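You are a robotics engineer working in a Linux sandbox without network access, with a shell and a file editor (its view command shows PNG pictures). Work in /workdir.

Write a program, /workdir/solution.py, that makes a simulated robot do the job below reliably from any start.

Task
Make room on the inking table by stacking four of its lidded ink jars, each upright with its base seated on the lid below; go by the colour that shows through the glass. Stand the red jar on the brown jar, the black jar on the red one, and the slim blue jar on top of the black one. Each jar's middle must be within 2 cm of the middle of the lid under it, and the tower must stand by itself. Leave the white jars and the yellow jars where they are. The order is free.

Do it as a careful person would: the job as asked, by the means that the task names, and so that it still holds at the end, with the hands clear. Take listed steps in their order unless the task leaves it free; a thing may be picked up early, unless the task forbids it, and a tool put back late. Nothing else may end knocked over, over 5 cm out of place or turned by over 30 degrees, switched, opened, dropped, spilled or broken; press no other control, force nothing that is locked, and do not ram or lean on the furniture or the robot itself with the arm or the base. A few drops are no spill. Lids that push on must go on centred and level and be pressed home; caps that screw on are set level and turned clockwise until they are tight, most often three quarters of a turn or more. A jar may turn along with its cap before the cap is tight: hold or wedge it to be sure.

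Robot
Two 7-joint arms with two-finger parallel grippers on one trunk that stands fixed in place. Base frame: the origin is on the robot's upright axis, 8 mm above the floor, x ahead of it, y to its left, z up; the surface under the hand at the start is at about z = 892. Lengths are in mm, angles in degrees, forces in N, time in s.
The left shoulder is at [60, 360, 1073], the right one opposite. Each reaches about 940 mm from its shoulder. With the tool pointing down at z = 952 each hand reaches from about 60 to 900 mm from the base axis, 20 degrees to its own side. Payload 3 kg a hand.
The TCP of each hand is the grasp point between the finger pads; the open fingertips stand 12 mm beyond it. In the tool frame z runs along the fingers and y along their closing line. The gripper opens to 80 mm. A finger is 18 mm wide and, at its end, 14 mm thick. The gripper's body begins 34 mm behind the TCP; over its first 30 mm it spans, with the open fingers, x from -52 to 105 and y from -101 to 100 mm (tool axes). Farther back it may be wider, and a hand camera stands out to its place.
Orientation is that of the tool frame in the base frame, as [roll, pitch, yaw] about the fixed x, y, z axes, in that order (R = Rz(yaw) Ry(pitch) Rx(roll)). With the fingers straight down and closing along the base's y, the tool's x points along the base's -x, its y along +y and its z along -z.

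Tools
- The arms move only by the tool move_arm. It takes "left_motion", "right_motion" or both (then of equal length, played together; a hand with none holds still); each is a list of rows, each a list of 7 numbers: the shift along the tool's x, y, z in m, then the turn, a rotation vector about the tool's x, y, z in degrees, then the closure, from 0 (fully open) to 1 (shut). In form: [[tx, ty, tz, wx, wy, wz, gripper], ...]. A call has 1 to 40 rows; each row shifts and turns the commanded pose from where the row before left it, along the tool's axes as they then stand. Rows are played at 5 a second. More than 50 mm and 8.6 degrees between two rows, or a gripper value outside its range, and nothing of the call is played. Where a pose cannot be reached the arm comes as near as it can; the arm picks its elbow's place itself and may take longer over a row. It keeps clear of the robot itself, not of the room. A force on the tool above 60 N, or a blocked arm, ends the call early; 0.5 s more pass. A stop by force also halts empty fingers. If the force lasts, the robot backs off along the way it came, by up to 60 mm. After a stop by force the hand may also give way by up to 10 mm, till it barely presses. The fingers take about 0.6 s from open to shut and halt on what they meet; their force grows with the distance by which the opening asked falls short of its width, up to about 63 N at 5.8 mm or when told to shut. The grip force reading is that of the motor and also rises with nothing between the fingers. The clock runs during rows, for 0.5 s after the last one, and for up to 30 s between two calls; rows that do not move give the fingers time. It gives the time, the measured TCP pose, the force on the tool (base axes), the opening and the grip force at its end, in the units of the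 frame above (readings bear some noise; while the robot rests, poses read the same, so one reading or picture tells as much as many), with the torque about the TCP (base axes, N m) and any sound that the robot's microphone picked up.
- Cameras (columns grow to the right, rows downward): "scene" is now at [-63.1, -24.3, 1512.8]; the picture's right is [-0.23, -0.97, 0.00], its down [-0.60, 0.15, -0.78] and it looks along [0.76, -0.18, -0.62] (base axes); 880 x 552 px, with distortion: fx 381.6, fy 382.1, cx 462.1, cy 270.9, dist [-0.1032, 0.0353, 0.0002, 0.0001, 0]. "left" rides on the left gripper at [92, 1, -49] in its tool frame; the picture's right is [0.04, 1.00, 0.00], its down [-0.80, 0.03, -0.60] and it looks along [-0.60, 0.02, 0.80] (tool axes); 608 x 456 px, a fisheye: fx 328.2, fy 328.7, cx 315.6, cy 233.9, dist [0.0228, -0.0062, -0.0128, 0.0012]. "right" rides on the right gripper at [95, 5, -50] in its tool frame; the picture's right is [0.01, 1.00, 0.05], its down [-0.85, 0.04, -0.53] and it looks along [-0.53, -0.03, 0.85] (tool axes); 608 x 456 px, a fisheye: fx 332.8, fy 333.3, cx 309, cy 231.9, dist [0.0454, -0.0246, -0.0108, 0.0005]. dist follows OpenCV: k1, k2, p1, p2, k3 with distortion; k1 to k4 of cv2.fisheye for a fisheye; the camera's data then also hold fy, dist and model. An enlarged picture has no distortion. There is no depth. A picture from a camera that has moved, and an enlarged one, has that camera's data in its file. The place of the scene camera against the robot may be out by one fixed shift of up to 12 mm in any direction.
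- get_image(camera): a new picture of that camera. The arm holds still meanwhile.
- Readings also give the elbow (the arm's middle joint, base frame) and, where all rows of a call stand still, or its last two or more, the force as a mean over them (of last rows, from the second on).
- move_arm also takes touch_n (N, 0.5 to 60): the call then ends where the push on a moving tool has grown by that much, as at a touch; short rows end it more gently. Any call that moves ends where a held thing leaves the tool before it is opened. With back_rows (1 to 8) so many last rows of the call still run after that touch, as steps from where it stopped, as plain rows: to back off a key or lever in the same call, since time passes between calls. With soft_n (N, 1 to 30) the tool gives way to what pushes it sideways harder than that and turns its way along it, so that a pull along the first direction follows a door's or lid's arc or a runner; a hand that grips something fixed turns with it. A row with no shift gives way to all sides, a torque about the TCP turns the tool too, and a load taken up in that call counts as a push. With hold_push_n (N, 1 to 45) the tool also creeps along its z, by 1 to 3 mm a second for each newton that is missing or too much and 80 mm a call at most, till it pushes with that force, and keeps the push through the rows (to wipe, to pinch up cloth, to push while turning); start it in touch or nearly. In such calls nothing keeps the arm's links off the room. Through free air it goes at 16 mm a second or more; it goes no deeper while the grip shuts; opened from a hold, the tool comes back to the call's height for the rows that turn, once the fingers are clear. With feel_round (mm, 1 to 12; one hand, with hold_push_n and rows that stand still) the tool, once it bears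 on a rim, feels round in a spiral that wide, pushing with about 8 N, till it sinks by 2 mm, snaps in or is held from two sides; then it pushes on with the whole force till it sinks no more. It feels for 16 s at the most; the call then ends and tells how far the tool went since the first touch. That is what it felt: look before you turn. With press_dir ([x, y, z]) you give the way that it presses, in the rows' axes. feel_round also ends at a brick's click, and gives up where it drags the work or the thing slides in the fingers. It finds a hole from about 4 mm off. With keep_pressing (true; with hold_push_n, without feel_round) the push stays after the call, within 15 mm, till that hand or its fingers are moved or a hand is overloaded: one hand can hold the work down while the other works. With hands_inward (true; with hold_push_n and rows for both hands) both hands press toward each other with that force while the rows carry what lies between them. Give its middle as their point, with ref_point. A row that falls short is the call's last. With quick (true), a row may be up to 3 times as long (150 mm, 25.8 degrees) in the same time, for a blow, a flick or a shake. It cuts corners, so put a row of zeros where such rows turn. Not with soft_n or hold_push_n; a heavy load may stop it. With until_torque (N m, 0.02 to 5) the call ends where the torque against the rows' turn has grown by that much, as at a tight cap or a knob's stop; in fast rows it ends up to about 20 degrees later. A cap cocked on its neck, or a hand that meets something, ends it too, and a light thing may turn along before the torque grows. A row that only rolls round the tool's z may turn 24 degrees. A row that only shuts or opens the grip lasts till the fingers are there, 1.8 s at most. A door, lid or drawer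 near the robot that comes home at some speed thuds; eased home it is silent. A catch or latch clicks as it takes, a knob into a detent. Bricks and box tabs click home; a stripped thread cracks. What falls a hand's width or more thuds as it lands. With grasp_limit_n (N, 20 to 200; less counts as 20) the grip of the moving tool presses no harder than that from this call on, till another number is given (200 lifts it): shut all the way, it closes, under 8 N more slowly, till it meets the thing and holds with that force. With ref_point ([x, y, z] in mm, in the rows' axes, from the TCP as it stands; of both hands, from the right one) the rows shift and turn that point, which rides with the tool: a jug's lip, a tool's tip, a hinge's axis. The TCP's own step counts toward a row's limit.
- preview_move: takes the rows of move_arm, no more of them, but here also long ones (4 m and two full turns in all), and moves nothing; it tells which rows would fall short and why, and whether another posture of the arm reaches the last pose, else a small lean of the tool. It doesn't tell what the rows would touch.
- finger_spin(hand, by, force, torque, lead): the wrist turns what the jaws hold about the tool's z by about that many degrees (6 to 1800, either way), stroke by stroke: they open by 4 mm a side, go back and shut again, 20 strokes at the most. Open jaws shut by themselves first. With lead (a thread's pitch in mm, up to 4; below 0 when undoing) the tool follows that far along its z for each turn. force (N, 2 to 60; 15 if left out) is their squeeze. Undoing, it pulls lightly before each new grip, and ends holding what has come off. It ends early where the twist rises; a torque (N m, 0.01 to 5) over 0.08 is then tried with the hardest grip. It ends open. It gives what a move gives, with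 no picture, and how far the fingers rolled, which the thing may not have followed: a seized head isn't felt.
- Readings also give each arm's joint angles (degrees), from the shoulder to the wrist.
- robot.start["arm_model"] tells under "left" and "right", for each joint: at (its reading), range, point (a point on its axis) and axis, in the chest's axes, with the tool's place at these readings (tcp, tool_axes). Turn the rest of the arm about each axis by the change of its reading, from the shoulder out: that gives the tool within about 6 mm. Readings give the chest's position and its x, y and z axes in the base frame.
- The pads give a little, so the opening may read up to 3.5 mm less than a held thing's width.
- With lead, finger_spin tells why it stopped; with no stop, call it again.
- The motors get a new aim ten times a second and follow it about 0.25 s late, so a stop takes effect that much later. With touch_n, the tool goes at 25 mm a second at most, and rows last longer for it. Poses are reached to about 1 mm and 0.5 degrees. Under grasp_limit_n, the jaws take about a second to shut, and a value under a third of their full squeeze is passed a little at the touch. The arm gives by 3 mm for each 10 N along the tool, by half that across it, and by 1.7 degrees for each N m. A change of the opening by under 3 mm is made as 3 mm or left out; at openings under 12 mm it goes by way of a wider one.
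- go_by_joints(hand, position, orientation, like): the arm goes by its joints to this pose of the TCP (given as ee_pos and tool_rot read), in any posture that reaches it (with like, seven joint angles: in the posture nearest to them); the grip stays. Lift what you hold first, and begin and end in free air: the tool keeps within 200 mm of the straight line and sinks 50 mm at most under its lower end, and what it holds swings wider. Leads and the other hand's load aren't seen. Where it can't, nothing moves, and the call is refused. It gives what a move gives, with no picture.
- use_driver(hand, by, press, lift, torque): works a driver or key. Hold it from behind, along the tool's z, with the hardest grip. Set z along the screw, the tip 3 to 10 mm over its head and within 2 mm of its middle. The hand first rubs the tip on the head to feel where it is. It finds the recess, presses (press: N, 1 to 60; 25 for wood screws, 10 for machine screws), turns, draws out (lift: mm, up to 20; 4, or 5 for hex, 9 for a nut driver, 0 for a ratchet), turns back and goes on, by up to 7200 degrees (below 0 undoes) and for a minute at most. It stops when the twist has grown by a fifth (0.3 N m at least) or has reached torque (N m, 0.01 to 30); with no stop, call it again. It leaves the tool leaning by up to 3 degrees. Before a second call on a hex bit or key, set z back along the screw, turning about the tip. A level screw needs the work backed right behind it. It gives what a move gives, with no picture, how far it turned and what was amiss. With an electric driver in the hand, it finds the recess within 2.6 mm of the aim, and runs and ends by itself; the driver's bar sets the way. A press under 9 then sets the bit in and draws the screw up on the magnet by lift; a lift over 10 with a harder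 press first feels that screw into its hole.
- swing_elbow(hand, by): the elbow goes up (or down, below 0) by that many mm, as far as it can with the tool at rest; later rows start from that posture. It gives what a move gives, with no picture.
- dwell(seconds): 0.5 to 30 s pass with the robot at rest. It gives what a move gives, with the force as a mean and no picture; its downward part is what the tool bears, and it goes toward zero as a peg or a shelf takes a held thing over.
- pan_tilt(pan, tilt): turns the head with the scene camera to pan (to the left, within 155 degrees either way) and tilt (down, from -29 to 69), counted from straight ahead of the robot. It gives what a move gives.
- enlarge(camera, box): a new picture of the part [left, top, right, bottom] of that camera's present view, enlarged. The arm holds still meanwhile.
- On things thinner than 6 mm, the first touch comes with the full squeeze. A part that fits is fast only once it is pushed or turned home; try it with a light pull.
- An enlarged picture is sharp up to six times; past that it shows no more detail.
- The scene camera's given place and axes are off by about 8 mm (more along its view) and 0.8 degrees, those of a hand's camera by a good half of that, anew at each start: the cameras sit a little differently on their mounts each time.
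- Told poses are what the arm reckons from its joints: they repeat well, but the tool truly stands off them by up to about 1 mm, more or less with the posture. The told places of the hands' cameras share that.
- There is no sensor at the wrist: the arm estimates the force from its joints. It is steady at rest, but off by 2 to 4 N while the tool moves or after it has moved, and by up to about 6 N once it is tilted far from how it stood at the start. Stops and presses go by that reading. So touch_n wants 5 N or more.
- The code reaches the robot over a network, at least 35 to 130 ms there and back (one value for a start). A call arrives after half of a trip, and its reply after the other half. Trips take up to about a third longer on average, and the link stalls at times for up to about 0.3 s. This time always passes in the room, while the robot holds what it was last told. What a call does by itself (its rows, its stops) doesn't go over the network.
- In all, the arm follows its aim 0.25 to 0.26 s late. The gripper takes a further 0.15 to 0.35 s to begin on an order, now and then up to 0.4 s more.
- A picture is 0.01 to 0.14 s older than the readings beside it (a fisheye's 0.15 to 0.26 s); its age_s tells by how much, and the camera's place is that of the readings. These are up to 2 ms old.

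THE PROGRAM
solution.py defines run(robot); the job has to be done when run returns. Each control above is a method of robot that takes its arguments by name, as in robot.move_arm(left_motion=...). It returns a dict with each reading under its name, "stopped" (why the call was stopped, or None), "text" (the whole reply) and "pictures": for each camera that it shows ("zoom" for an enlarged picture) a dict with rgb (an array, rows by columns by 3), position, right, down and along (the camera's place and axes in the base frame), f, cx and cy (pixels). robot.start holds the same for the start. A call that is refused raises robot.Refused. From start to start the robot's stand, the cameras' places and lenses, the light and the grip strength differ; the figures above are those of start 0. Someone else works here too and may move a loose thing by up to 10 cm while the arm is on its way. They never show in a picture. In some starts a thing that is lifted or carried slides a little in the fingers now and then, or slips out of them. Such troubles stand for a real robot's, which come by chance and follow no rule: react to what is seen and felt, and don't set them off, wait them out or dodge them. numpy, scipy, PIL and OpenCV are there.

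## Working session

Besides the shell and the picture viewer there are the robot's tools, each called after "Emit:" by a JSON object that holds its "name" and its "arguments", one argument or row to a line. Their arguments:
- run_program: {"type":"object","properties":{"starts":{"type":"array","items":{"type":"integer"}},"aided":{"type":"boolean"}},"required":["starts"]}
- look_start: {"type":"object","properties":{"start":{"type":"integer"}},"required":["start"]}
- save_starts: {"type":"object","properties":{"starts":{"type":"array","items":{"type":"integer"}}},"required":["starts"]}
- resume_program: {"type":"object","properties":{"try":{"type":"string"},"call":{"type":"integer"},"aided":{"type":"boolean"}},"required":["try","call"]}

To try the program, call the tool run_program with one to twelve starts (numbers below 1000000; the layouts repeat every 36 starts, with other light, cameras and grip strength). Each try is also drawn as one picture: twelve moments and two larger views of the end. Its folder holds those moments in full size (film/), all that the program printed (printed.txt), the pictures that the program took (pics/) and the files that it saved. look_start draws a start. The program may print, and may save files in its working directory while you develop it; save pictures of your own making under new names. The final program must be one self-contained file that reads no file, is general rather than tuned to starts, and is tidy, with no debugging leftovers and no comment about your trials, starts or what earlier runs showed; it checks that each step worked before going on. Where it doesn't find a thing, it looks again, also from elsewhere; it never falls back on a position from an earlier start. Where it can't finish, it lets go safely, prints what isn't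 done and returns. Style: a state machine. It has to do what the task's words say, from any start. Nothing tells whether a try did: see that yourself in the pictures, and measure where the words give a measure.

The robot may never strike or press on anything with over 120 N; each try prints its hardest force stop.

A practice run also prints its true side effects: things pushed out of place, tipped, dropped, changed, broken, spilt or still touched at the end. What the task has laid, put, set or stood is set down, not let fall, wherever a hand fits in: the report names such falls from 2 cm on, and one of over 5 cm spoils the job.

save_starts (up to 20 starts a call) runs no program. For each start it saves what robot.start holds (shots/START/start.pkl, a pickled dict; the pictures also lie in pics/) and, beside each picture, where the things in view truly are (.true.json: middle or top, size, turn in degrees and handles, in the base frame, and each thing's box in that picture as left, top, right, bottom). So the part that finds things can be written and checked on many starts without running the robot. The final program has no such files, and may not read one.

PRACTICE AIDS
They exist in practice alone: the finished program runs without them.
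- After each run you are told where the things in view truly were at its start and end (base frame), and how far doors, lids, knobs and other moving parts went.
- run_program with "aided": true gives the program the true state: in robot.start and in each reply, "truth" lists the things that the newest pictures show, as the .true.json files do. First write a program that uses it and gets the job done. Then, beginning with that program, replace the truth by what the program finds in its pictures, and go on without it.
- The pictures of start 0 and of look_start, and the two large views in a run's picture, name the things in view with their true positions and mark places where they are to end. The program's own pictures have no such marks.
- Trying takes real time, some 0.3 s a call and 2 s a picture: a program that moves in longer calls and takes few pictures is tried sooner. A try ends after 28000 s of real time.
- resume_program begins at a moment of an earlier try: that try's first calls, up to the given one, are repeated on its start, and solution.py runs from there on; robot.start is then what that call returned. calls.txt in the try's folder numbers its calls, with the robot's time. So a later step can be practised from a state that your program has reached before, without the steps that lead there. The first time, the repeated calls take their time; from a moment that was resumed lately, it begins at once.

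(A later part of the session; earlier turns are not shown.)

```bash
cd /workdir; ls; ls runs | tail -20; cat runs/017_start55/printed.txt; cat runs/017_start55/dbg.txt | tail -150
```

```text
dev
pics
runs
shots
solution.py
start0
014_start75
014_start77
014_start79
014_start86
015_start55
015_start74
016_start11
016_start49
016_start52
016_start54
016_start55
016_start80
016_start82
016_start9
017_start49
017_start52
017_start55
017_start74
017_start80
017_start9
CARRY: the red jar has slipped
CARRY: the left hand fell short of its goal (stopped in row 5 (left hand): the held thing left the tool; the commanded pose is now the measured one)
CARRY: the left hand fell short of its goal (no stop)
PUT_BACK: move_arm was refused: row 1 steps farther than a row can; nothing moved
WITHDRAW: the left hand fell short of its goal (no stop)
SURVEY: the left hand fell short of its goal (no stop)
SURVEY: the left hand fell short of its goal (no stop)
SURVEY: the left hand fell short of its goal (no stop)
SURVEY: the left hand fell short of its goal (no stop)
Not done: the red jar wasn't seen standing centred on the brown one.
Not done: the black jar wasn't seen standing centred on the red one.
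Not done: the blue jar wasn't seen standing centred on the black one.
   confirm -> [ 0.1 -0.4  0. ]
    101.5 left 36 [646.2  85.6 926.9 -15.1   4.8] F [0.2, 0.9, 0.5] w 79.8 0.0 elb [ -60.4 -130.3  -45.5] stopped in row 30 (left hand): the force on the tool changed by as muc 
    102.7 left 3 [647.   85.  928.8 -14.7   5.3] F [0.1, 0.7, -0.2] w 79.8 0.0 elb [ -60.8 -131.7  -47.2]  
    104.5 left 4 [647.1  85.1 928.8 -14.7   5.3] F [0.2, 0.8, -0.1] w 59.3 49.9 elb [ -60.8 -131.8  -47.2]  
   pic 23 left [([647.0, 86.0, 928.0], 0), ([676.0, -77.0, 928.0], 0), ([811.0, 39.0, 930.0], 0), ([766.0, 168.0, 935.0], 0)]
STATE carry 104.5
    106.2 left 5 [646.9  86.  986.8 -14.6   5.2] F [1.1, -0.6, -4.3] w 59.3 50.1 elb [ -53.7 -126.2  -42.4]  
   pic 24 left [([647.0, 86.0, 986.0], 0), ([676.0, -77.0, 928.0], 0), ([811.0, 39.0, 930.0], 0), ([766.0, 168.0, 935.0], 0)]
   slide [0. 0. 0.] like 0.73 0.73
    110.9 left 19 [ 703.5  -85.1 1028.9  -15.1    5.1] F [2.6, 0.1, -2.7] w 59.3 50.0 elb [-34.7 -63.4 -34.1]  
STATE set_down 110.9
   pic 25 left [([704.0, -85.0, 1026.0], 0), ([676.0, -77.0, 928.0], 0), ([811.0, 39.0, 930.0], 0), ([766.0, 168.0, 935.0], 0)]
   slide [-0.9  0.2 -1.1] like 0.64 0.38
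   fit 0.56 [-1.  1.  0.]
   fit 0.56 [-1.  1.  0.]
   confirm -> [-0.3  0.5  0. ]
    112.6 left 4 [ 676.3  -76.3 1028.6  -15.1    5.1] F [0.9, -0.2, -4.0] w 59.3 50.0 elb [-49.9 -83.3 -39.8]  
    117.5 left 28 [676.6 -76.8 991.5 -15.1   5.1] F [0.6, 1.7, 1.0] w 59.3 49.7 elb [-54.9 -87.2 -41.7] stopped in row 22 (left hand): the force on the tool changed by as muc 
   lower -> -0.40820391666295563
STATE release 117.5
   pic 26 left [([677.0, -76.0, 989.0], 1), ([676.0, -77.0, 928.0], 0), ([811.0, 39.0, 930.0], 0), ([766.0, 168.0, 935.0], 0)]
    119.5 left 4 [676.6 -76.8 991.5 -15.1   5.1] F [0.5, 1.8, 0.8] w 63.1 0.0 elb [-54.9 -87.2 -41.7]  
    121.1 left 4 [676.6 -76.7 991.5 -15.1   5.1] F [0.5, 1.8, 0.7] w 67.3 0.0 elb [-54.9 -87.2 -41.8]  
    122.9 left 4 [676.6 -76.7 991.5 -15.1   5.1] F [0.6, 1.7, 0.7] w 73.0 0.1 elb [-54.9 -87.2 -41.8]  
    124.5 left 4 [676.6 -76.7 991.5 -15.1   5.1] F [0.5, 1.8, 0.7] w 80.2 0.1 elb [-54.9 -87.2 -41.8]  
   pic 27 left [([677.0, -77.0, 989.0], 0), ([676.0, -77.0, 928.0], 0), ([811.0, 39.0, 930.0], 0), ([766.0, 168.0, 935.0], 0)]
   slide [0. 0. 0.] like 0.84 0.84
STATE withdraw 124.5
    126.2 left 5 [ 676.5  -77.  1050.   -15.1    5. ] F [1.5, 0.1, -1.8] w 80.2 0.0 elb [-47.  -80.8 -38.9]  
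    131.3 left 22 [ 399.4  399.5 1320.1  -41.9   17.7] F [1.2, -0.7, -1.0] w 80.2 0.1 elb [ 24.6 -58.6  -3.1]  
STATE survey 131.3
   calibrate -> (900.7249991017139, {'left': array([ 1. , -2.9, -1.7, -0.3,  0.1, -0.5]), 'right': array([-0.8,  2.1, -2.8, -0.5, -0.1,  0.1]), 'scene': array([12.8,  1.7,  1.2,  0. , -0.6, -0.4])}, 0.9190283400809717)
   standing_jars -> {'red': [ 676.2  -76.8 1021.9]  r25.5 h60.4, 'brown': [675.2 -76.8 961. ]  r25.5 h59.8, 'black': [811.2  40.  965.7]  r25.0 h65.0, 'blue': [765.4 168.4 976.3]  r21.5 h75.6}
STATE plan 147.6
   plan_transfer -> (Transfer(colour='black', onto='red', seat=array([ 676.2,  -76.8, 1021.9]), hand='left', pick=array([811.2,  40. , 936.9, -30. ,  15. ]), place=array([ 676.2,  -76.8, 1058.1,  -30. ,   15. ])), np.float64(0.12733717795223862))
STATE approach 147.6
    164.8 left 23 [811.8  41.7 993.7 -30.   14.9] F [0.8, 0.8, -0.1] w 80.2 0.1 elb [-23.9 -65.2 -24.4]  
STATE grasp 164.8
   pic 37 left [([677.0, -77.0, 989.0], 0), ([676.0, -77.0, 928.0], 0), ([811.0, 39.0, 930.0], 0), ([766.0, 168.0, 935.0], 0)]
   fit 0.65 [ 0. -1.  0.]
   fit 0.65 [ 0. -1.  0.]
   confirm -> [-0.2 -0.4  0. ]
    172.1 left 36 [810.6  39.4 935.3 -30.   14.9] F [0.7, 0.6, 0.6] w 80.2 0.1 elb [-28.1 -69.7 -27.2] stopped in row 33 (left hand): the force on the tool changed by as muc 
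    173.3 left 3 [810.6  39.4 937.6 -30.   14.9] F [1.5, 0.5, -0.4] w 80.2 0.1 elb [-27.7 -70.1 -27. ]  
    175.1 left 4 [810.6  39.4 937.5 -30.   14.9] F [1.7, 0.5, -0.5] w 57.8 50.5 elb [-27.7 -70.1 -27. ]  
   pic 38 left [([677.0, -77.0, 989.0], 0), ([676.0, -77.0, 928.0], 0), ([812.0, 39.0, 930.0], 0), ([766.0, 168.0, 935.0], 0)]
STATE carry 175.1
    176.8 left 5 [810.6  39.5 994.2 -30.   14.9] F [-0.5, 0.1, -2.8] w 57.8 49.7 elb [-24.7 -67.4 -25.9]  
   pic 39 left [([677.0, -77.0, 989.0], 0), ([676.0, -77.0, 928.0], 0), ([812.0, 40.0, 987.0], 0), ([766.0, 168.0, 935.0], 0)]
   slide [0. 0. 0.] like 0.74 0.74
    181.9 left 21 [ 692.6  -85.3 1099.1  -30.    15.1] F [2.6, 0.5, -2.9] w 57.4 47.4 elb [-41.2 -69.4 -24.6]  
STATE set_down 181.9
   pic 40 left [([677.0, -77.0, 989.0], 0), ([676.0, -77.0, 928.0], 0), ([693.0, -85.0, 1086.0], 2), ([766.0, 168.0, 935.0], 0)]
   slide [-1.6  0.9 -4.6] like 0.54 0.17
   fit 0.6 [0. 0. 0.]
   fit 0.6 [0. 0. 0.]
   confirm -> [0. 0. 0.]
    183.4 left 3 [ 677.4  -77.6 1099.2  -30.    15.1] F [2.3, 0.9, -2.4] w 57.4 47.4 elb [-45.1 -75.9 -26. ]  
    188.1 left 27 [ 677.8  -77.7 1067.   -30.    15.1] F [2.9, 0.8, -1.3] w 57.4 47.1 elb [-48.9 -80.8 -28.3] stopped in row 21 (left hand): the force on the tool changed by as muc 
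   lower -> 1.9411720780285577
STATE release 188.1
   pic 41 left [([677.0, -77.0, 989.0], 0), ([676.0, -77.0, 928.0], 0), ([679.0, -78.0, 1054.0], 2), ([766.0, 168.0, 935.0], 0)]
    190.1 left 4 [ 677.8  -77.7 1067.1  -30.    15.1] F [2.9, 0.8, -0.2] w 61.2 0.0 elb [-48.9 -80.8 -28.3]  
    191.7 left 4 [ 677.8  -77.7 1067.1  -30.    15.1] F [2.9, 0.7, -0.1] w 65.4 0.2 elb [-48.9 -80.8 -28.3]  
    193.5 left 4 [ 677.8  -77.7 1067.1  -30.    15.1] F [2.9, 0.7, -0.1] w 71.1 0.0 elb [-48.9 -80.8 -28.3]  
    195.3 left 4 [ 677.8  -77.7 1067.1  -30.    15.1] F [2.9, 0.7, -0.1] w 80.2 0.1 elb [-48.9 -80.8 -28.3]  
   pic 42 left [([677.0, -77.0, 989.0], 0), ([676.0, -77.0, 928.0], 0), ([679.0, -78.0, 1053.0], 0), ([766.0, 168.0, 935.0], 0)]
   slide [-1.7  1.  -0.5] like 0.51 0.44
STATE withdraw 195.3
    197.1 left 5 [ 676.8  -77.4 1124.9  -30.    15.1] F [0.8, 0.2, -2.6] w 80.2 0.0 elb [-42.4 -74.9 -25.7]  
    201.7 left 20 [ 401.4  399.8 1321.4  -42.    17.8] F [0.1, 0.8, -0.4] w 80.2 0.0 elb [ 70.6 295.2 -98.4]  
STATE survey 201.7
   calibrate -> (900.0936963619819, {'left': array([ 0.6, -2.8, -1.9, -0.2,  0.1, -0.5]), 'right': array([-0.4,  1.6, -4.1, -0.5, -0.2,  0.1]), 'scene': array([12.6,  2.3, -0.1,  0.1, -0.5, -0.4])}, 0.9166666666666666)
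   standing_jars -> {'black': [ 677.8  -77.2 1088.9]  r25.0 h65.0, 'red': [ 675.8  -78.2 1022.6]  r25.5 h60.4, 'brown': [674.8 -77.2 961.1]  r25.5 h59.8, 'blue': [765.4 168.4 975.7]  r21.5 h75.6}
STATE plan 217.7
   plan_transfer -> (Transfer(colour='blue', onto='black', seat=array([ 677.8,  -77.2, 1088.9]), hand='left', pick=array([765.4, 168.4, 945.9, -45. ,  15. ]), place=array([ 677.8,  -77.2, 1134.7,  -45. ,   15. ])), np.float64(0.09011187759014506))
STATE approach 217.7
    233.5 left 18 [ 765.5  167.9 1004.8  -44.8   15.2] F [0.0, -0.5, -0.1] w 80.2 0.1 elb [-19.4 -98.7 -27.5]  
STATE grasp 233.5
   pic 52 left [([677.0, -77.0, 989.0], 0), ([676.0, -77.0, 928.0], 0), ([679.0, -78.0, 1053.0], 0), ([766.0, 168.0, 935.0], 0)]
   fit 0.63 [ 1. -1.  0.]
   fit 0.63 [ 1. -1.  0.]
   confirm -> [ 0.1 -0.1  0. ]
    240.4 left 36 [764.8 169.2 944.8 -45.   14.9] F [1.2, 1.6, 1.1] w 80.2 0.1 elb [ -23.5 -102.8  -29.3] stopped in row 30 (left hand): the force on the tool changed by as muc 
    241.6 left 3 [765.8 168.3 946.9 -45.   15. ] F [1.2, 1.0, -0.5] w 80.2 0.2 elb [ -23.5 -102.6  -29.2]  
    243.4 left 4 [765.8 168.3 946.9 -45.   15. ] F [1.6, 1.4, -0.3] w 51.7 49.9 elb [ -23.5 -102.6  -29.2]  
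   pic 53 left [([677.0, -77.0, 989.0], 0), ([676.0, -77.0, 928.0], 0), ([679.0, -78.0, 1053.0], 0), ([766.0, 169.0, 935.0], 0)]
STATE carry 243.4
    245.1 left 5 [ 766.2  168.  1003.4  -45.1   14.9] F [0.5, 1.0, -3.6] w 51.7 50.7 elb [-18.8 -99.6 -28. ]  
   pic 54 left [([677.0, -77.0, 989.0], 0), ([676.0, -77.0, 928.0], 0), ([679.0, -78.0, 1053.0], 0), ([766.0, 168.0, 992.0], 1)]
   slide [0. 0. 0.] like 0.64 0.64
    246.9 left 31 [ 766.   169.2 1078.4  -45.1   14.9] F [0.7, 0.6, -1.7] w 0.0 24.5 elb [-14.  -90.3 -24. ] stopped in row 5 (left hand): the held thing left the tool; the comman 
PRINT CARRY: the left hand fell short of its goal (stopped in row 5 (left hand): the held thing left the tool; the commanded pose is now the measured one)
STATE put_back 246.9
    248.3 left 4 [ 766.   169.1 1078.3  -45.1   14.9] F [0.6, 0.5, -1.5] w 0.0 24.4 elb [-14.  -90.2 -24. ]  
STATE withdraw 248.3
    249.9 left 4 [ 766.   169.1 1078.3  -45.1   15. ] F [0.6, 0.5, -1.5] w 4.2 0.1 elb [-13.8 -90.3 -24.1]  
    251.3 left 4 [ 766.   169.1 1078.4  -45.1   15. ] F [0.5, 0.6, -1.6] w 8.0 0.0 elb [-13.8 -90.3 -24.2]  
    253.1 left 4 [ 766.   169.1 1078.4  -45.1   15. ] F [0.5, 0.4, -1.6] w 14.1 0.1 elb [-13.8 -90.3 -24.2]  
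    255.3 left 4 [ 766.   169.1 1078.4  -45.1   15. ] F [0.5, 0.5, -1.5] w 79.8 0.0 elb [-13.8 -90.3 -24.2]  
    256.9 left 5 [ 765.3  169.3 1136.1  -45.1   14.9] F [1.6, 1.9, -0.8] w 79.8 0.0 elb [ -9.8 -84.  -22.9]  
    260.8 left 16 [ 400.3  399.5 1319.6  -42.2   17.9] F [0.5, -0.4, -0.2] w 79.8 0.0 elb [ 23.1 239.8 -59.5]  
STATE survey 260.8
   calibrate -> (899.3755110775837, {'left': array([ 1.4, -3. , -1.3, -0.2,  0.1, -0.4]), 'right': array([ 0.3,  1.5, -3.3, -0.5, -0.3,  0.2]), 'scene': array([10.4,  1.7,  1.8,  0. , -0.5, -0.3])}, 0.9516129032258065)
   standing_jars -> {'black': [ 677.8  -77.2 1088.2]  r25.0 h65.0, 'red': [ 675.8  -78.2 1021.9]  r25.5 h60.4, 'brown': [674.8 -77.2 960.3]  r25.5 h59.8}
   fallen_jars -> {'blue': [717.3 111.4 924.6] [-8.4 -5.4  0. ] r21.5 h75.6}
STATE plan 277.3
   plan_transfer -> (Transfer(colour='blue', onto=None, seat=array([596. ,  16. , 899.4]), hand='left', pick=array([753.4, 134.8, 924.6,  33. ,   8. ]), place=array([595.2,  17.4, 938.2, 120. , -64. ])), np.float64(0.07201653846106727))
STATE approach 277.3
    299.0 left 19 [753.2 135.9 981.2  33.2   7.8] F [0.9, 1.2, -0.3] w 79.8 0.1 elb [-25.9 -80.2 -20.5]  
STATE grasp 299.0
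   pic 64 left [([677.0, -77.0, 989.0], 0), ([676.0, -77.0, 928.0], 0), ([679.0, -78.0, 1053.0], 0), ([750.0, 132.0, 925.0], 90)]
   fit 0.56 [-1.  0.  0.]
   fit 0.56 [-1.  0.  0.]
   confirm -> [-0.4  0.   0. ]
    306.0 left 31 [752.  135.7 927.3  33.2   7.8] F [0.4, 0.2, -1.3] w 79.8 0.1 elb [-29.6 -87.4 -24.4]  
    307.9 left 4 [751.9 135.8 927.4  33.2   7.8] F [0.1, 0.4, -1.4] w 50.5 49.5 elb [-29.5 -87.5 -24.5]  
   pic 65 left [([677.0, -77.0, 989.0], 0), ([676.0, -77.0, 928.0], 0), ([679.0, -78.0, 1053.0], 0), ([749.0, 134.0, 924.0], 91)]
STATE carry 307.9
    309.7 left 5 [751.9 136.  982.3  33.2   7.8] F [1.1, 1.1, -3.1] w 50.5 49.7 elb [-26.8 -85.8 -23.7]  
   pic 66 left [([677.0, -77.0, 989.0], 0), ([676.0, -77.0, 928.0], 0), ([679.0, -78.0, 1053.0], 0), ([749.0, 134.0, 979.0], 91)]
    316.1 left 28 [ 595.3   17.4  977.7 -240.2  -64. ] F [1.9, 0.3, 0.3] w 50.5 49.7 elb [-23.7 -42.2  -5.2]  
PRINT CARRY: the left hand fell short of its goal (no stop)
STATE put_back 316.1
    317.5 left 4 [ 595.3   17.4  977.8 -240.1  -64. ] F [1.9, 0.3, 0.3] w 50.5 49.7 elb [-23.6 -42.2  -5.2]  
    318.7 left 3 [ 595.2   18.   997.3 -240.1  -64. ] F [0.5, -0.9, -3.1] w 50.5 50.2 elb [-20.6 -36.7  -4.1]  
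    321.8 left 40 [ 635.5   49.4  991.9 -169.3  -45.4] F [-1.0, 1.0, -1.6] w 50.5 50.0 elb [   1.7 -142.7  -94.4]  
PRINT PUT_BACK: move_arm was refused: row 1 steps farther than a row can; nothing moved
STATE let_go 321.8
    328.7 left 33 [ 636.4   49.   938.7 -169.3  -45.6] F [-1.4, 1.6, -2.3] w 50.5 49.3 elb [ -17.3 -142.9  -97.7] stopped in row 31 (left hand): the force on the tool changed by as muc 
   lower -> -3.9430712648812687
STATE withdraw 328.7
    330.1 left 4 [ 636.2   49.2  938.8 -169.3  -45.6] F [-1.7, 1.5, -0.2] w 54.7 0.0 elb [ -18.  -142.8  -97.7]  
    331.5 left 4 [ 636.2   49.2  938.8 -169.3  -45.6] F [-1.6, 1.6, -0.5] w 58.5 0.1 elb [ -18.  -142.8  -97.7]  
    333.1 left 4 [ 636.2   49.2  938.9 -169.3  -45.7] F [-1.6, 1.6, -0.6] w 64.6 0.1 elb [ -17.9 -142.8  -97.7]  
    334.9 left 4 [ 636.1   49.2  938.9 -169.3  -45.7] F [-1.7, 1.5, -0.5] w 79.4 0.0 elb [ -17.9 -142.8  -97.8]  
    336.6 left 5 [ 635.8   51.1  996.  -169.4  -45.6] F [-0.2, -0.5, 0.4] w 79.4 0.1 elb [   2.7 -143.3  -93.9]  
    337.7 left 23 [ 635.8   51.1  995.9 -169.4  -45.8] F [-0.7, 0.0, 0.7] w 79.4 0.0 elb [   2.7 -144.4  -94.6]  
PRINT WITHDRAW: the left hand fell short of its goal (no stop)
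STATE survey 337.7
PRINT SURVEY: the left hand fell short of its goal (no stop)
STATE survey 338.5
PRINT SURVEY: the left hand fell short of its goal (no stop)
STATE survey 339.4
PRINT SURVEY: the left hand fell short of its goal (no stop)
STATE survey 340.2
PRINT SURVEY: the left hand fell short of its goal (no stop)
PRINT Not done: the red jar wasn't seen standing centred on the brown one.
PRINT Not done: the black jar wasn't seen standing centred on the red one.
PRINT Not done: the blue jar wasn't seen standing centred on the black one.
```

```bash
cd /workdir/dev; cat p5.py
```

```text
# ---------------------------------------------------------------- the robot's controls

MAX_ROWS = 40
FAST, CAREFUL, GENTLE = 40.0, 20.0, 4.0  # mm a row
TOUCH = 5.5  # N


class Controls:
    """The robot, with its latest readings."""

    def __init__(self, robot):
        self.robot = robot
        self.readings = dict(robot.start)
        self.closure = dict.fromkeys(SIDE, 0.0)
        self.camera_errors = {}
        self.bumps = []  # places at which a hand met something on its way

    def call(self, control, **arguments):
        try:
            reply = getattr(self.robot, control)(**arguments)
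        except self.robot.Refused as refusal:
            raise Setback(f"{control} was refused: {refusal}") from refusal
        self.readings.update(reply)
        return reply

    def frame(self, hand):
        turn = Rotation.from_euler("xyz", self.readings[f"{hand}_tool_rot"], degrees=True)
        return np.array(self.readings[f"{hand}_ee_pos"], float), turn.as_matrix()

    def pose(self, hand):
        tcp, axes = self.frame(hand)
        middle = easy_yaw(hand, tcp - shoulder(hand))
        yaw, lean = np.degrees(np.arctan2([-axes[0, 1], -axes[2, 0]], [axes[1, 1], -axes[2, 2]]))
        return np.append(tcp, [middle + (yaw - middle + 180) % 360 - 180, lean])

    def width(self, hand):
        return self.readings[f"{hand}_width"]

    def rows(self, hand, poses):
        tcp, axes = self.frame(hand)
        rows = []
        for pose, next_axes in zip(poses, tool_axes(poses)):
            turn = Rotation.from_matrix(axes.T @ next_axes).as_rotvec(degrees=True)
            rows.append(np.hstack([(pose[:3] - tcp) @ axes / 1000, turn, self.closure[hand]]).tolist())
            tcp, axes = pose[:3], next_axes
        return rows

    def play(self, paths, **options):
        """Move the hands through their poses together; gives the reason if they were stopped."""
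        length = max(map(len, paths.values()))
        paths = {hand: path.take(range(length), axis=0, mode="clip") for hand, path in paths.items()}
        for first in range(0, length, MAX_ROWS):
            rows = {f"{hand}_motion": self.rows(hand, path[first:first + MAX_ROWS])
                    for hand, path in paths.items()}
            stopped = self.call("move_arm", **rows, **options)["stopped"]
            if stopped:
                return stopped
        return None

    def go(self, routes, step):
        """Move each hand along its corners, and check that it has arrived."""
        stopped = self.play({hand: between([self.pose(hand), *corners, corners[-1]], step)
                             for hand, corners in routes.items()})
        for hand, corners in routes.items():
            if abs(self.pose(hand) - corners[-1]).max() > 6:
                if stopped and "force" in stopped:
                    self.bumps.append(self.pose(hand)[:3])
                raise Setback(f"the {hand} hand fell short of its goal ({stopped or 'no stop'})")

    def rise(self, hand, by, step=CAREFUL):
        self.go({hand: [drawn_in(hand, shifted(self.pose(hand), by * UP))]}, step)

    def feel_down(self, hand, goal):
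        """Go slowly toward a pose; gives the TCP's height at a touch, or None without one."""
        near = shifted(goal, np.clip(self.pose(hand)[2] - goal[2], 0, 13) * UP)
        path = np.vstack([between([self.pose(hand), near], 2.5)[:-1], between([near, goal], 1.0)])
        return self.pose(hand)[2] if self.play({hand: path}, touch_n=TOUCH) else None

    def grip(self, hand, closure):
        self.closure[hand] = closure
        self.call("move_arm", **{f"{hand}_motion": [[0.0] * 6 + [closure]] * 4})
        return self.width(hand)

    def ease_open(self, hand):
        """Open by steps, so that a finger doesn't draw the glass along."""
        held = self.width(hand)
        for more in (4, 8, 14, OPENING):
            self.grip(hand, max(1 - (held + more) / OPENING, 0.0))

    def look(self, hand):
        view = View(hand, self.call("get_image", camera=hand)["pictures"][hand])
        view.correct(self.camera_errors.get(hand, np.zeros(6)))
        hide_hand(view, *self.frame(hand), self.width(hand))
        return view

    def look_from_head(self, pan):
        self.call("pan_tilt", pan=pan, tilt=33)
        height, width = self.robot.start["pictures"]["scene"]["rgb"].shape[:2]
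        box = [int(share * side) for share in (0.21, 0.79) for side in (width, height)]
        return View("scene", self.call("enlarge", camera="scene", box=box)["pictures"]["zoom"])


# ---------------------------------------------------------------- the job

CENTRED = 11.0  # a top jar farther than this from the middle of its seat is shifted
ALLOWED = 17.0  # the task's 20 mm, less what the cameras may be off
MAX_SETBACKS = 8  # in a row
MAX_BUMPS = 3
MAX_TRANSFERS = 24
MAX_CENTRINGS = 4


class State(Enum):
    SURVEY = auto()
    PLAN = auto()
    APPROACH = auto()
    GRASP = auto()
    CENTRE = auto()
    CARRY = auto()
    SET_DOWN = auto()
    RELEASE = auto()
    PUT_BACK = auto()
    LET_GO = auto()
    WITHDRAW = auto()
    DONE = auto()
    GIVEN_UP = auto()


class Stacker:
    """Each state has a method of its name, which gives the next state or raises a Setback."""

    def __init__(self, robot):
        self.controls = Controls(robot)
        self.scene = None
        self.seen = {}  # the jars of the latest survey, till one is handled
        self.transfer = None
        self.grasped_at = None  # pose at which the fingers shut
        self.load = None  # the carried jar, in the tool's frame
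        self.load_face = None  # how it looked when it was grasped
        self.setbacks = 0
        self.transfers = 0
        self.centrings = 0

    def run(self):
        state = State.SURVEY
        while state not in (State.DONE, State.GIVEN_UP):
            try:
                state = getattr(self, state.name.lower())()
            except Setback as setback:
                print(f"{state.name}: {setback}")
                state = self.after_setback(state)
        self.report()

    def after_setback(self, state):
        self.setbacks += 1
        if self.load is not None:
            return {State.PUT_BACK: State.LET_GO, State.RELEASE: State.LET_GO}.get(state, State.PUT_BACK)
        if state in (State.SURVEY, State.PLAN, State.WITHDRAW):
            return State.SURVEY if self.setbacks < MAX_SETBACKS else State.GIVEN_UP
        return State.WITHDRAW

    def offset(self, lower, upper):
        """How far a jar stands from the middle of another's lid; infinite if it isn't on it."""
        if lower not in self.seen or upper not in self.seen:
            return np.inf
        seat, jar = self.seen[lower], self.seen[upper]
        seated = seat.upright and abs(jar.foot[2] - seat.top[2]) < 8
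        return apart(jar.middle, seat.top) if seated else np.inf

    def report(self):
        for lower, upper in zip(ORDER, ORDER[1:]):
            offset = self.offset(lower, upper)
            if offset <= ALLOWED:
                print(f"Done: the {upper} jar stands on the {lower} one, {offset:.0f} mm off its middle.")
            else:
                print(f"Not done: the {upper} jar wasn't seen standing centred on the {lower} one.")

    def survey(self):
        """Look at the table from both hands and the head; each setback changes the viewpoints."""
        controls = self.controls
        detour = 25 * (0, -1, 1)[self.setbacks % 3] * np.array([-1, 1, 0, 0.4, 0])
        poses = {hand: controls.pose(hand) for hand in SIDE}
        controls.go({hand: [drawn_in(hand, shifted(pose, max(TOUR[1][2] - pose[2], 0) * UP))]
                     for hand, pose in poses.items()}, FAST)
        views = []
        for stop in [*(TOUR + detour), PARK]:
            controls.go({hand: [drawn_in(hand, for_hand(hand, stop))] for hand in SIDE}, FAST)
            views += [controls.look(hand) for hand in SIDE]
        for hand in SIDE:
            controls.call("swing_elbow", hand=hand, by=100)
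        views.append(controls.look_from_head(pan=float(detour[3])))
        for view in views:
            mark_table(view, TABLE_GUESS)
        table, errors, agreement = calibrate(views, [ink_spots(view, TABLE_GUESS) for view in views])
        if agreement < 0.55:
            raise Setback("the pictures of the table don't agree")
        controls.camera_errors = errors
        scene = Scene(views, table, self.scene, controls.bumps)
        self.seen = dict(scene.jars)
        missing = [colour for colour in ORDER if colour not in self.seen]
        if missing:
            raise Setback("no jar found for " + ", ".join(missing))
        self.scene = scene
        return State.PLAN

    def next_move(self):
        """The jar to move next and the one to stand it on (None: the table), or None when all is done."""
        for colour in ORDER:
            if not self.seen[colour].upright:
                return colour, None
        offsets = np.array([self.offset(*pair) for pair in zip(ORDER, ORDER[1:])])
        top = np.isfinite(offsets).sum()
        if (offsets[:max(top - 1, 0)] > ALLOWED).any():
            return ORDER[top], None
        if top and offsets[top - 1] > (CENTRED if self.centrings < MAX_CENTRINGS else ALLOWED):
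            return ORDER[top], ORDER[top - 1]
        return (ORDER[top + 1], ORDER[top]) if top < len(offsets) else None

    def plan(self):
        """Choose the next transfer; where no one hand can make it, the jar goes to a free spot first."""
        move = self.next_move()
        if move is None:
            return State.DONE
        bumps = len(self.controls.bumps)
        if self.setbacks >= MAX_SETBACKS or self.transfers >= MAX_TRANSFERS or bumps >= MAX_BUMPS:
            return State.GIVEN_UP
        colour, onto = move
        tipping = 0.0 if self.seen[colour].upright else TIPPING
        self.transfer, risk = plan_transfer(self.scene, colour, onto, tipping)
        if risk > 0.7:
            aside, aside_risk = plan_transfer(self.scene, colour)
            if aside_risk < risk - 0.3 and abs(aside.place - aside.pick).max() > 25:
                self.transfer, risk = aside, aside_risk
        if risk > 1.5:
            raise Setback(f"there is no clear way to move the {colour} jar")
        self.transfers += 1
        self.seen = {}
        return State.APPROACH

    def travel(self, goal, step):
        hand = self.transfer.hand
        moving = None if self.load is None else self.transfer.colour
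        corners, _, _ = route(self.scene, hand, self.controls.pose(hand), goal, moving, self.load)
        self.controls.go({hand: corners}, step)

    def confirm(self, view, colour):
        """Check from near by that a jar is still in its place; gives a correction to that place."""
        jar = self.scene.jars[colour]
        (seen, score), (_, rival) = (fit([view], jar, (reach, reach, 0), 1, jar.lid + span(1, 0.5))
                                     for reach in (6, 18))
        if score < max(0.32, rival - 0.05):
            raise Setback(f"the {colour} jar isn't where it was")
        miss = square_to(seen.top - jar.top, unit(seen.top - view.position))
        return square_to(miss, UP) / 2

    def approach(self):
        self.travel(self.transfer.hover, FAST)
        return State.GRASP

    def grasp(self):
        """Take the jar. If it stands on the table, the palm feels for it so that the pads reach the glass."""
        controls, transfer = self.controls, self.transfer
        hand, jar = transfer.hand, self.scene.jars[transfer.colour]
        pick = shifted(transfer.pick, self.confirm(controls.look(hand), transfer.colour))
        stacked = jar.foot[2] > self.scene.table + 20
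        steady = not (stacked or jar.lying)
        touch = controls.feel_down(hand, shifted(pick, (-9 if steady else 3) * UP))
        if touch is not None and touch > pick[2] + 10:
            raise Setback(f"the hand met something above the {transfer.colour} jar")
        if touch is not None:
            pick[2] = touch
            controls.go({hand: [shifted(pick, 2 * UP)]}, CAREFUL)
        elif steady:
            raise Setback(f"the palm didn't meet the {transfer.colour} jar")
        width = controls.grip(hand, 1.0)
        self.grasped_at = controls.pose(hand)
        jar = jar.moved((pick - transfer.pick)[:3])
        load = jar.in_tool(self.grasped_at)
        if abs(width - load.width) > 6:
            raise Setback(f"the fingers shut to {width:.0f} mm, not to the {transfer.colour} jar's width")
        self.load, self.load_face = load, face(controls.look(hand), jar)
        return State.CENTRE if stacked and transfer.onto else State.CARRY

    def centre(self):
        """Shift a jar that is on its seat already, barely clear of the lid."""
        self.centrings += 1
        off = self.transfer.seat - self.load.in_room(self.grasped_at).base
        place = shifted(self.grasped_at, square_to(off, UP))
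        corners = [shifted(pose, 4 * UP) for pose in (self.grasped_at, place)]
        self.controls.go({self.transfer.hand: corners}, GENTLE)
        self.grasped_at = place
        if self.lower(place) is None:
            raise Setback(f"the {self.transfer.colour} jar didn't meet its seat")
        return State.RELEASE

    def carried_jar(self):
        """Check the grip, and give a new view with the jar as it now sits in the fingers."""
        controls, hand = self.controls, self.transfer.hand
        if controls.width(hand) < self.load.width - 6:
            raise Setback(f"the {self.transfer.colour} jar has slipped")
        view, pose = controls.look(hand), controls.pose(hand)
        jar = self.load.in_room(pose)
        if not self.scene.jars[self.transfer.colour].upright:
            return view, jar
        slides = lattice(span(16, 1), [0], np.arange(-5, 20)).reshape(-1, 3) @ tool_axes(pose).T
        return view, jar.moved(shift_of(self.load_face, view, jar, slides))

    def carry(self):
        self.controls.rise(self.transfer.hand, self.transfer.hover[2] - self.grasped_at[2])
        self.carried_jar()
        self.travel(self.transfer.lookout, CAREFUL)
        return State.SET_DOWN

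    def lower(self, place):
        """Lower the hand till the jar bears on something; gives how far above place, or None."""
        hand, goal = self.transfer.hand, shifted(place, -9 * UP)
        last = np.inf
        touch = self.controls.feel_down(hand, goal)
        while touch is not None and place[2] + 4 < touch < last - 2:
            last, touch = touch, self.controls.feel_down(hand, goal)
        return None if touch is None else touch - place[2]

    def set_down(self):
        """Line the jar up with its seat by sight, and lower it by touch."""
        controls, transfer = self.controls, self.transfer
        view, jar = self.carried_jar()
        view.open &= ~jar.mask(view)
        seat = transfer.seat + (self.confirm(view, transfer.onto) if transfer.onto else 0)
        place = np.append(controls.pose(transfer.hand)[:3] + seat - jar.foot, transfer.place[3:])
        controls.go({transfer.hand: [shifted(place, (jar.foot[2] - seat[2]) * UP)]}, CAREFUL)
        above = self.lower(place)
        if controls.width(transfer.hand) < self.load.lid:
            raise Setback(f"the {transfer.colour} jar has left the fingers")
        if above is None or (transfer.onto and above > 8 and self.carried_jar()[1].foot[2] > seat[2] + 8):
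            raise Setback(f"the {transfer.colour} jar didn't meet its seat at the right height")
        self.setbacks = 0
        return State.RELEASE

    def release(self):
        """Open the fingers; if one of them takes the jar along, shut them to bring it back."""
        controls, hand = self.controls, self.transfer.hand
        jar = self.load.in_room(controls.pose(hand))
        before = face(controls.look(hand), jar)
        drags = lattice(span(4, 1), span(16, 1), [0]).reshape(-1, 3) @ controls.frame(hand)[1].T
        controls.ease_open(hand)
        for _ in range(3):
            drag = shift_of(before, controls.look(hand), jar, drags)
            if jar.axis[2] < 0.99 or np.linalg.norm(drag) < 7:
                break
            controls.grip(hand, 1.0)
            controls.ease_open(hand)
        if controls.width(hand) < OPENING - 5:
            raise Setback("the fingers didn't open")
        self.scene.jars[self.transfer.colour], self.load = jar, None
        return State.WITHDRAW

    def put_back(self):
        """Return a jar that is still in the fingers to where it came from."""
        controls, hand = self.controls, self.transfer.hand
        if controls.grip(hand, 1.0) < self.load.lid:
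            self.load = None
            return State.WITHDRAW
        if apart(controls.pose(hand), self.grasped_at) > 10:
            controls.rise(hand, GAP / 2)
            self.travel(self.transfer.hover, CAREFUL)
        if self.lower(self.grasped_at) is None:
            raise Setback("the jar didn't meet its old place")
        return State.RELEASE

    def let_go(self):
        """Last resort with a jar in the fingers: set it on whatever is right under it."""
        place = self.controls.pose(self.transfer.hand)
        place[2] += self.scene.table - self.load.in_room(place).foot[2]
        self.load = None
        self.lower(place)
        return State.WITHDRAW

    def withdraw(self):
        hand = self.transfer.hand
        if self.controls.closure[hand]:
            self.controls.ease_open(hand)
        self.controls.rise(hand, RISE)
        self.travel(for_hand(hand, PARK), FAST)
        return State.SURVEY


def run(robot):
    Stacker(robot).run()
```

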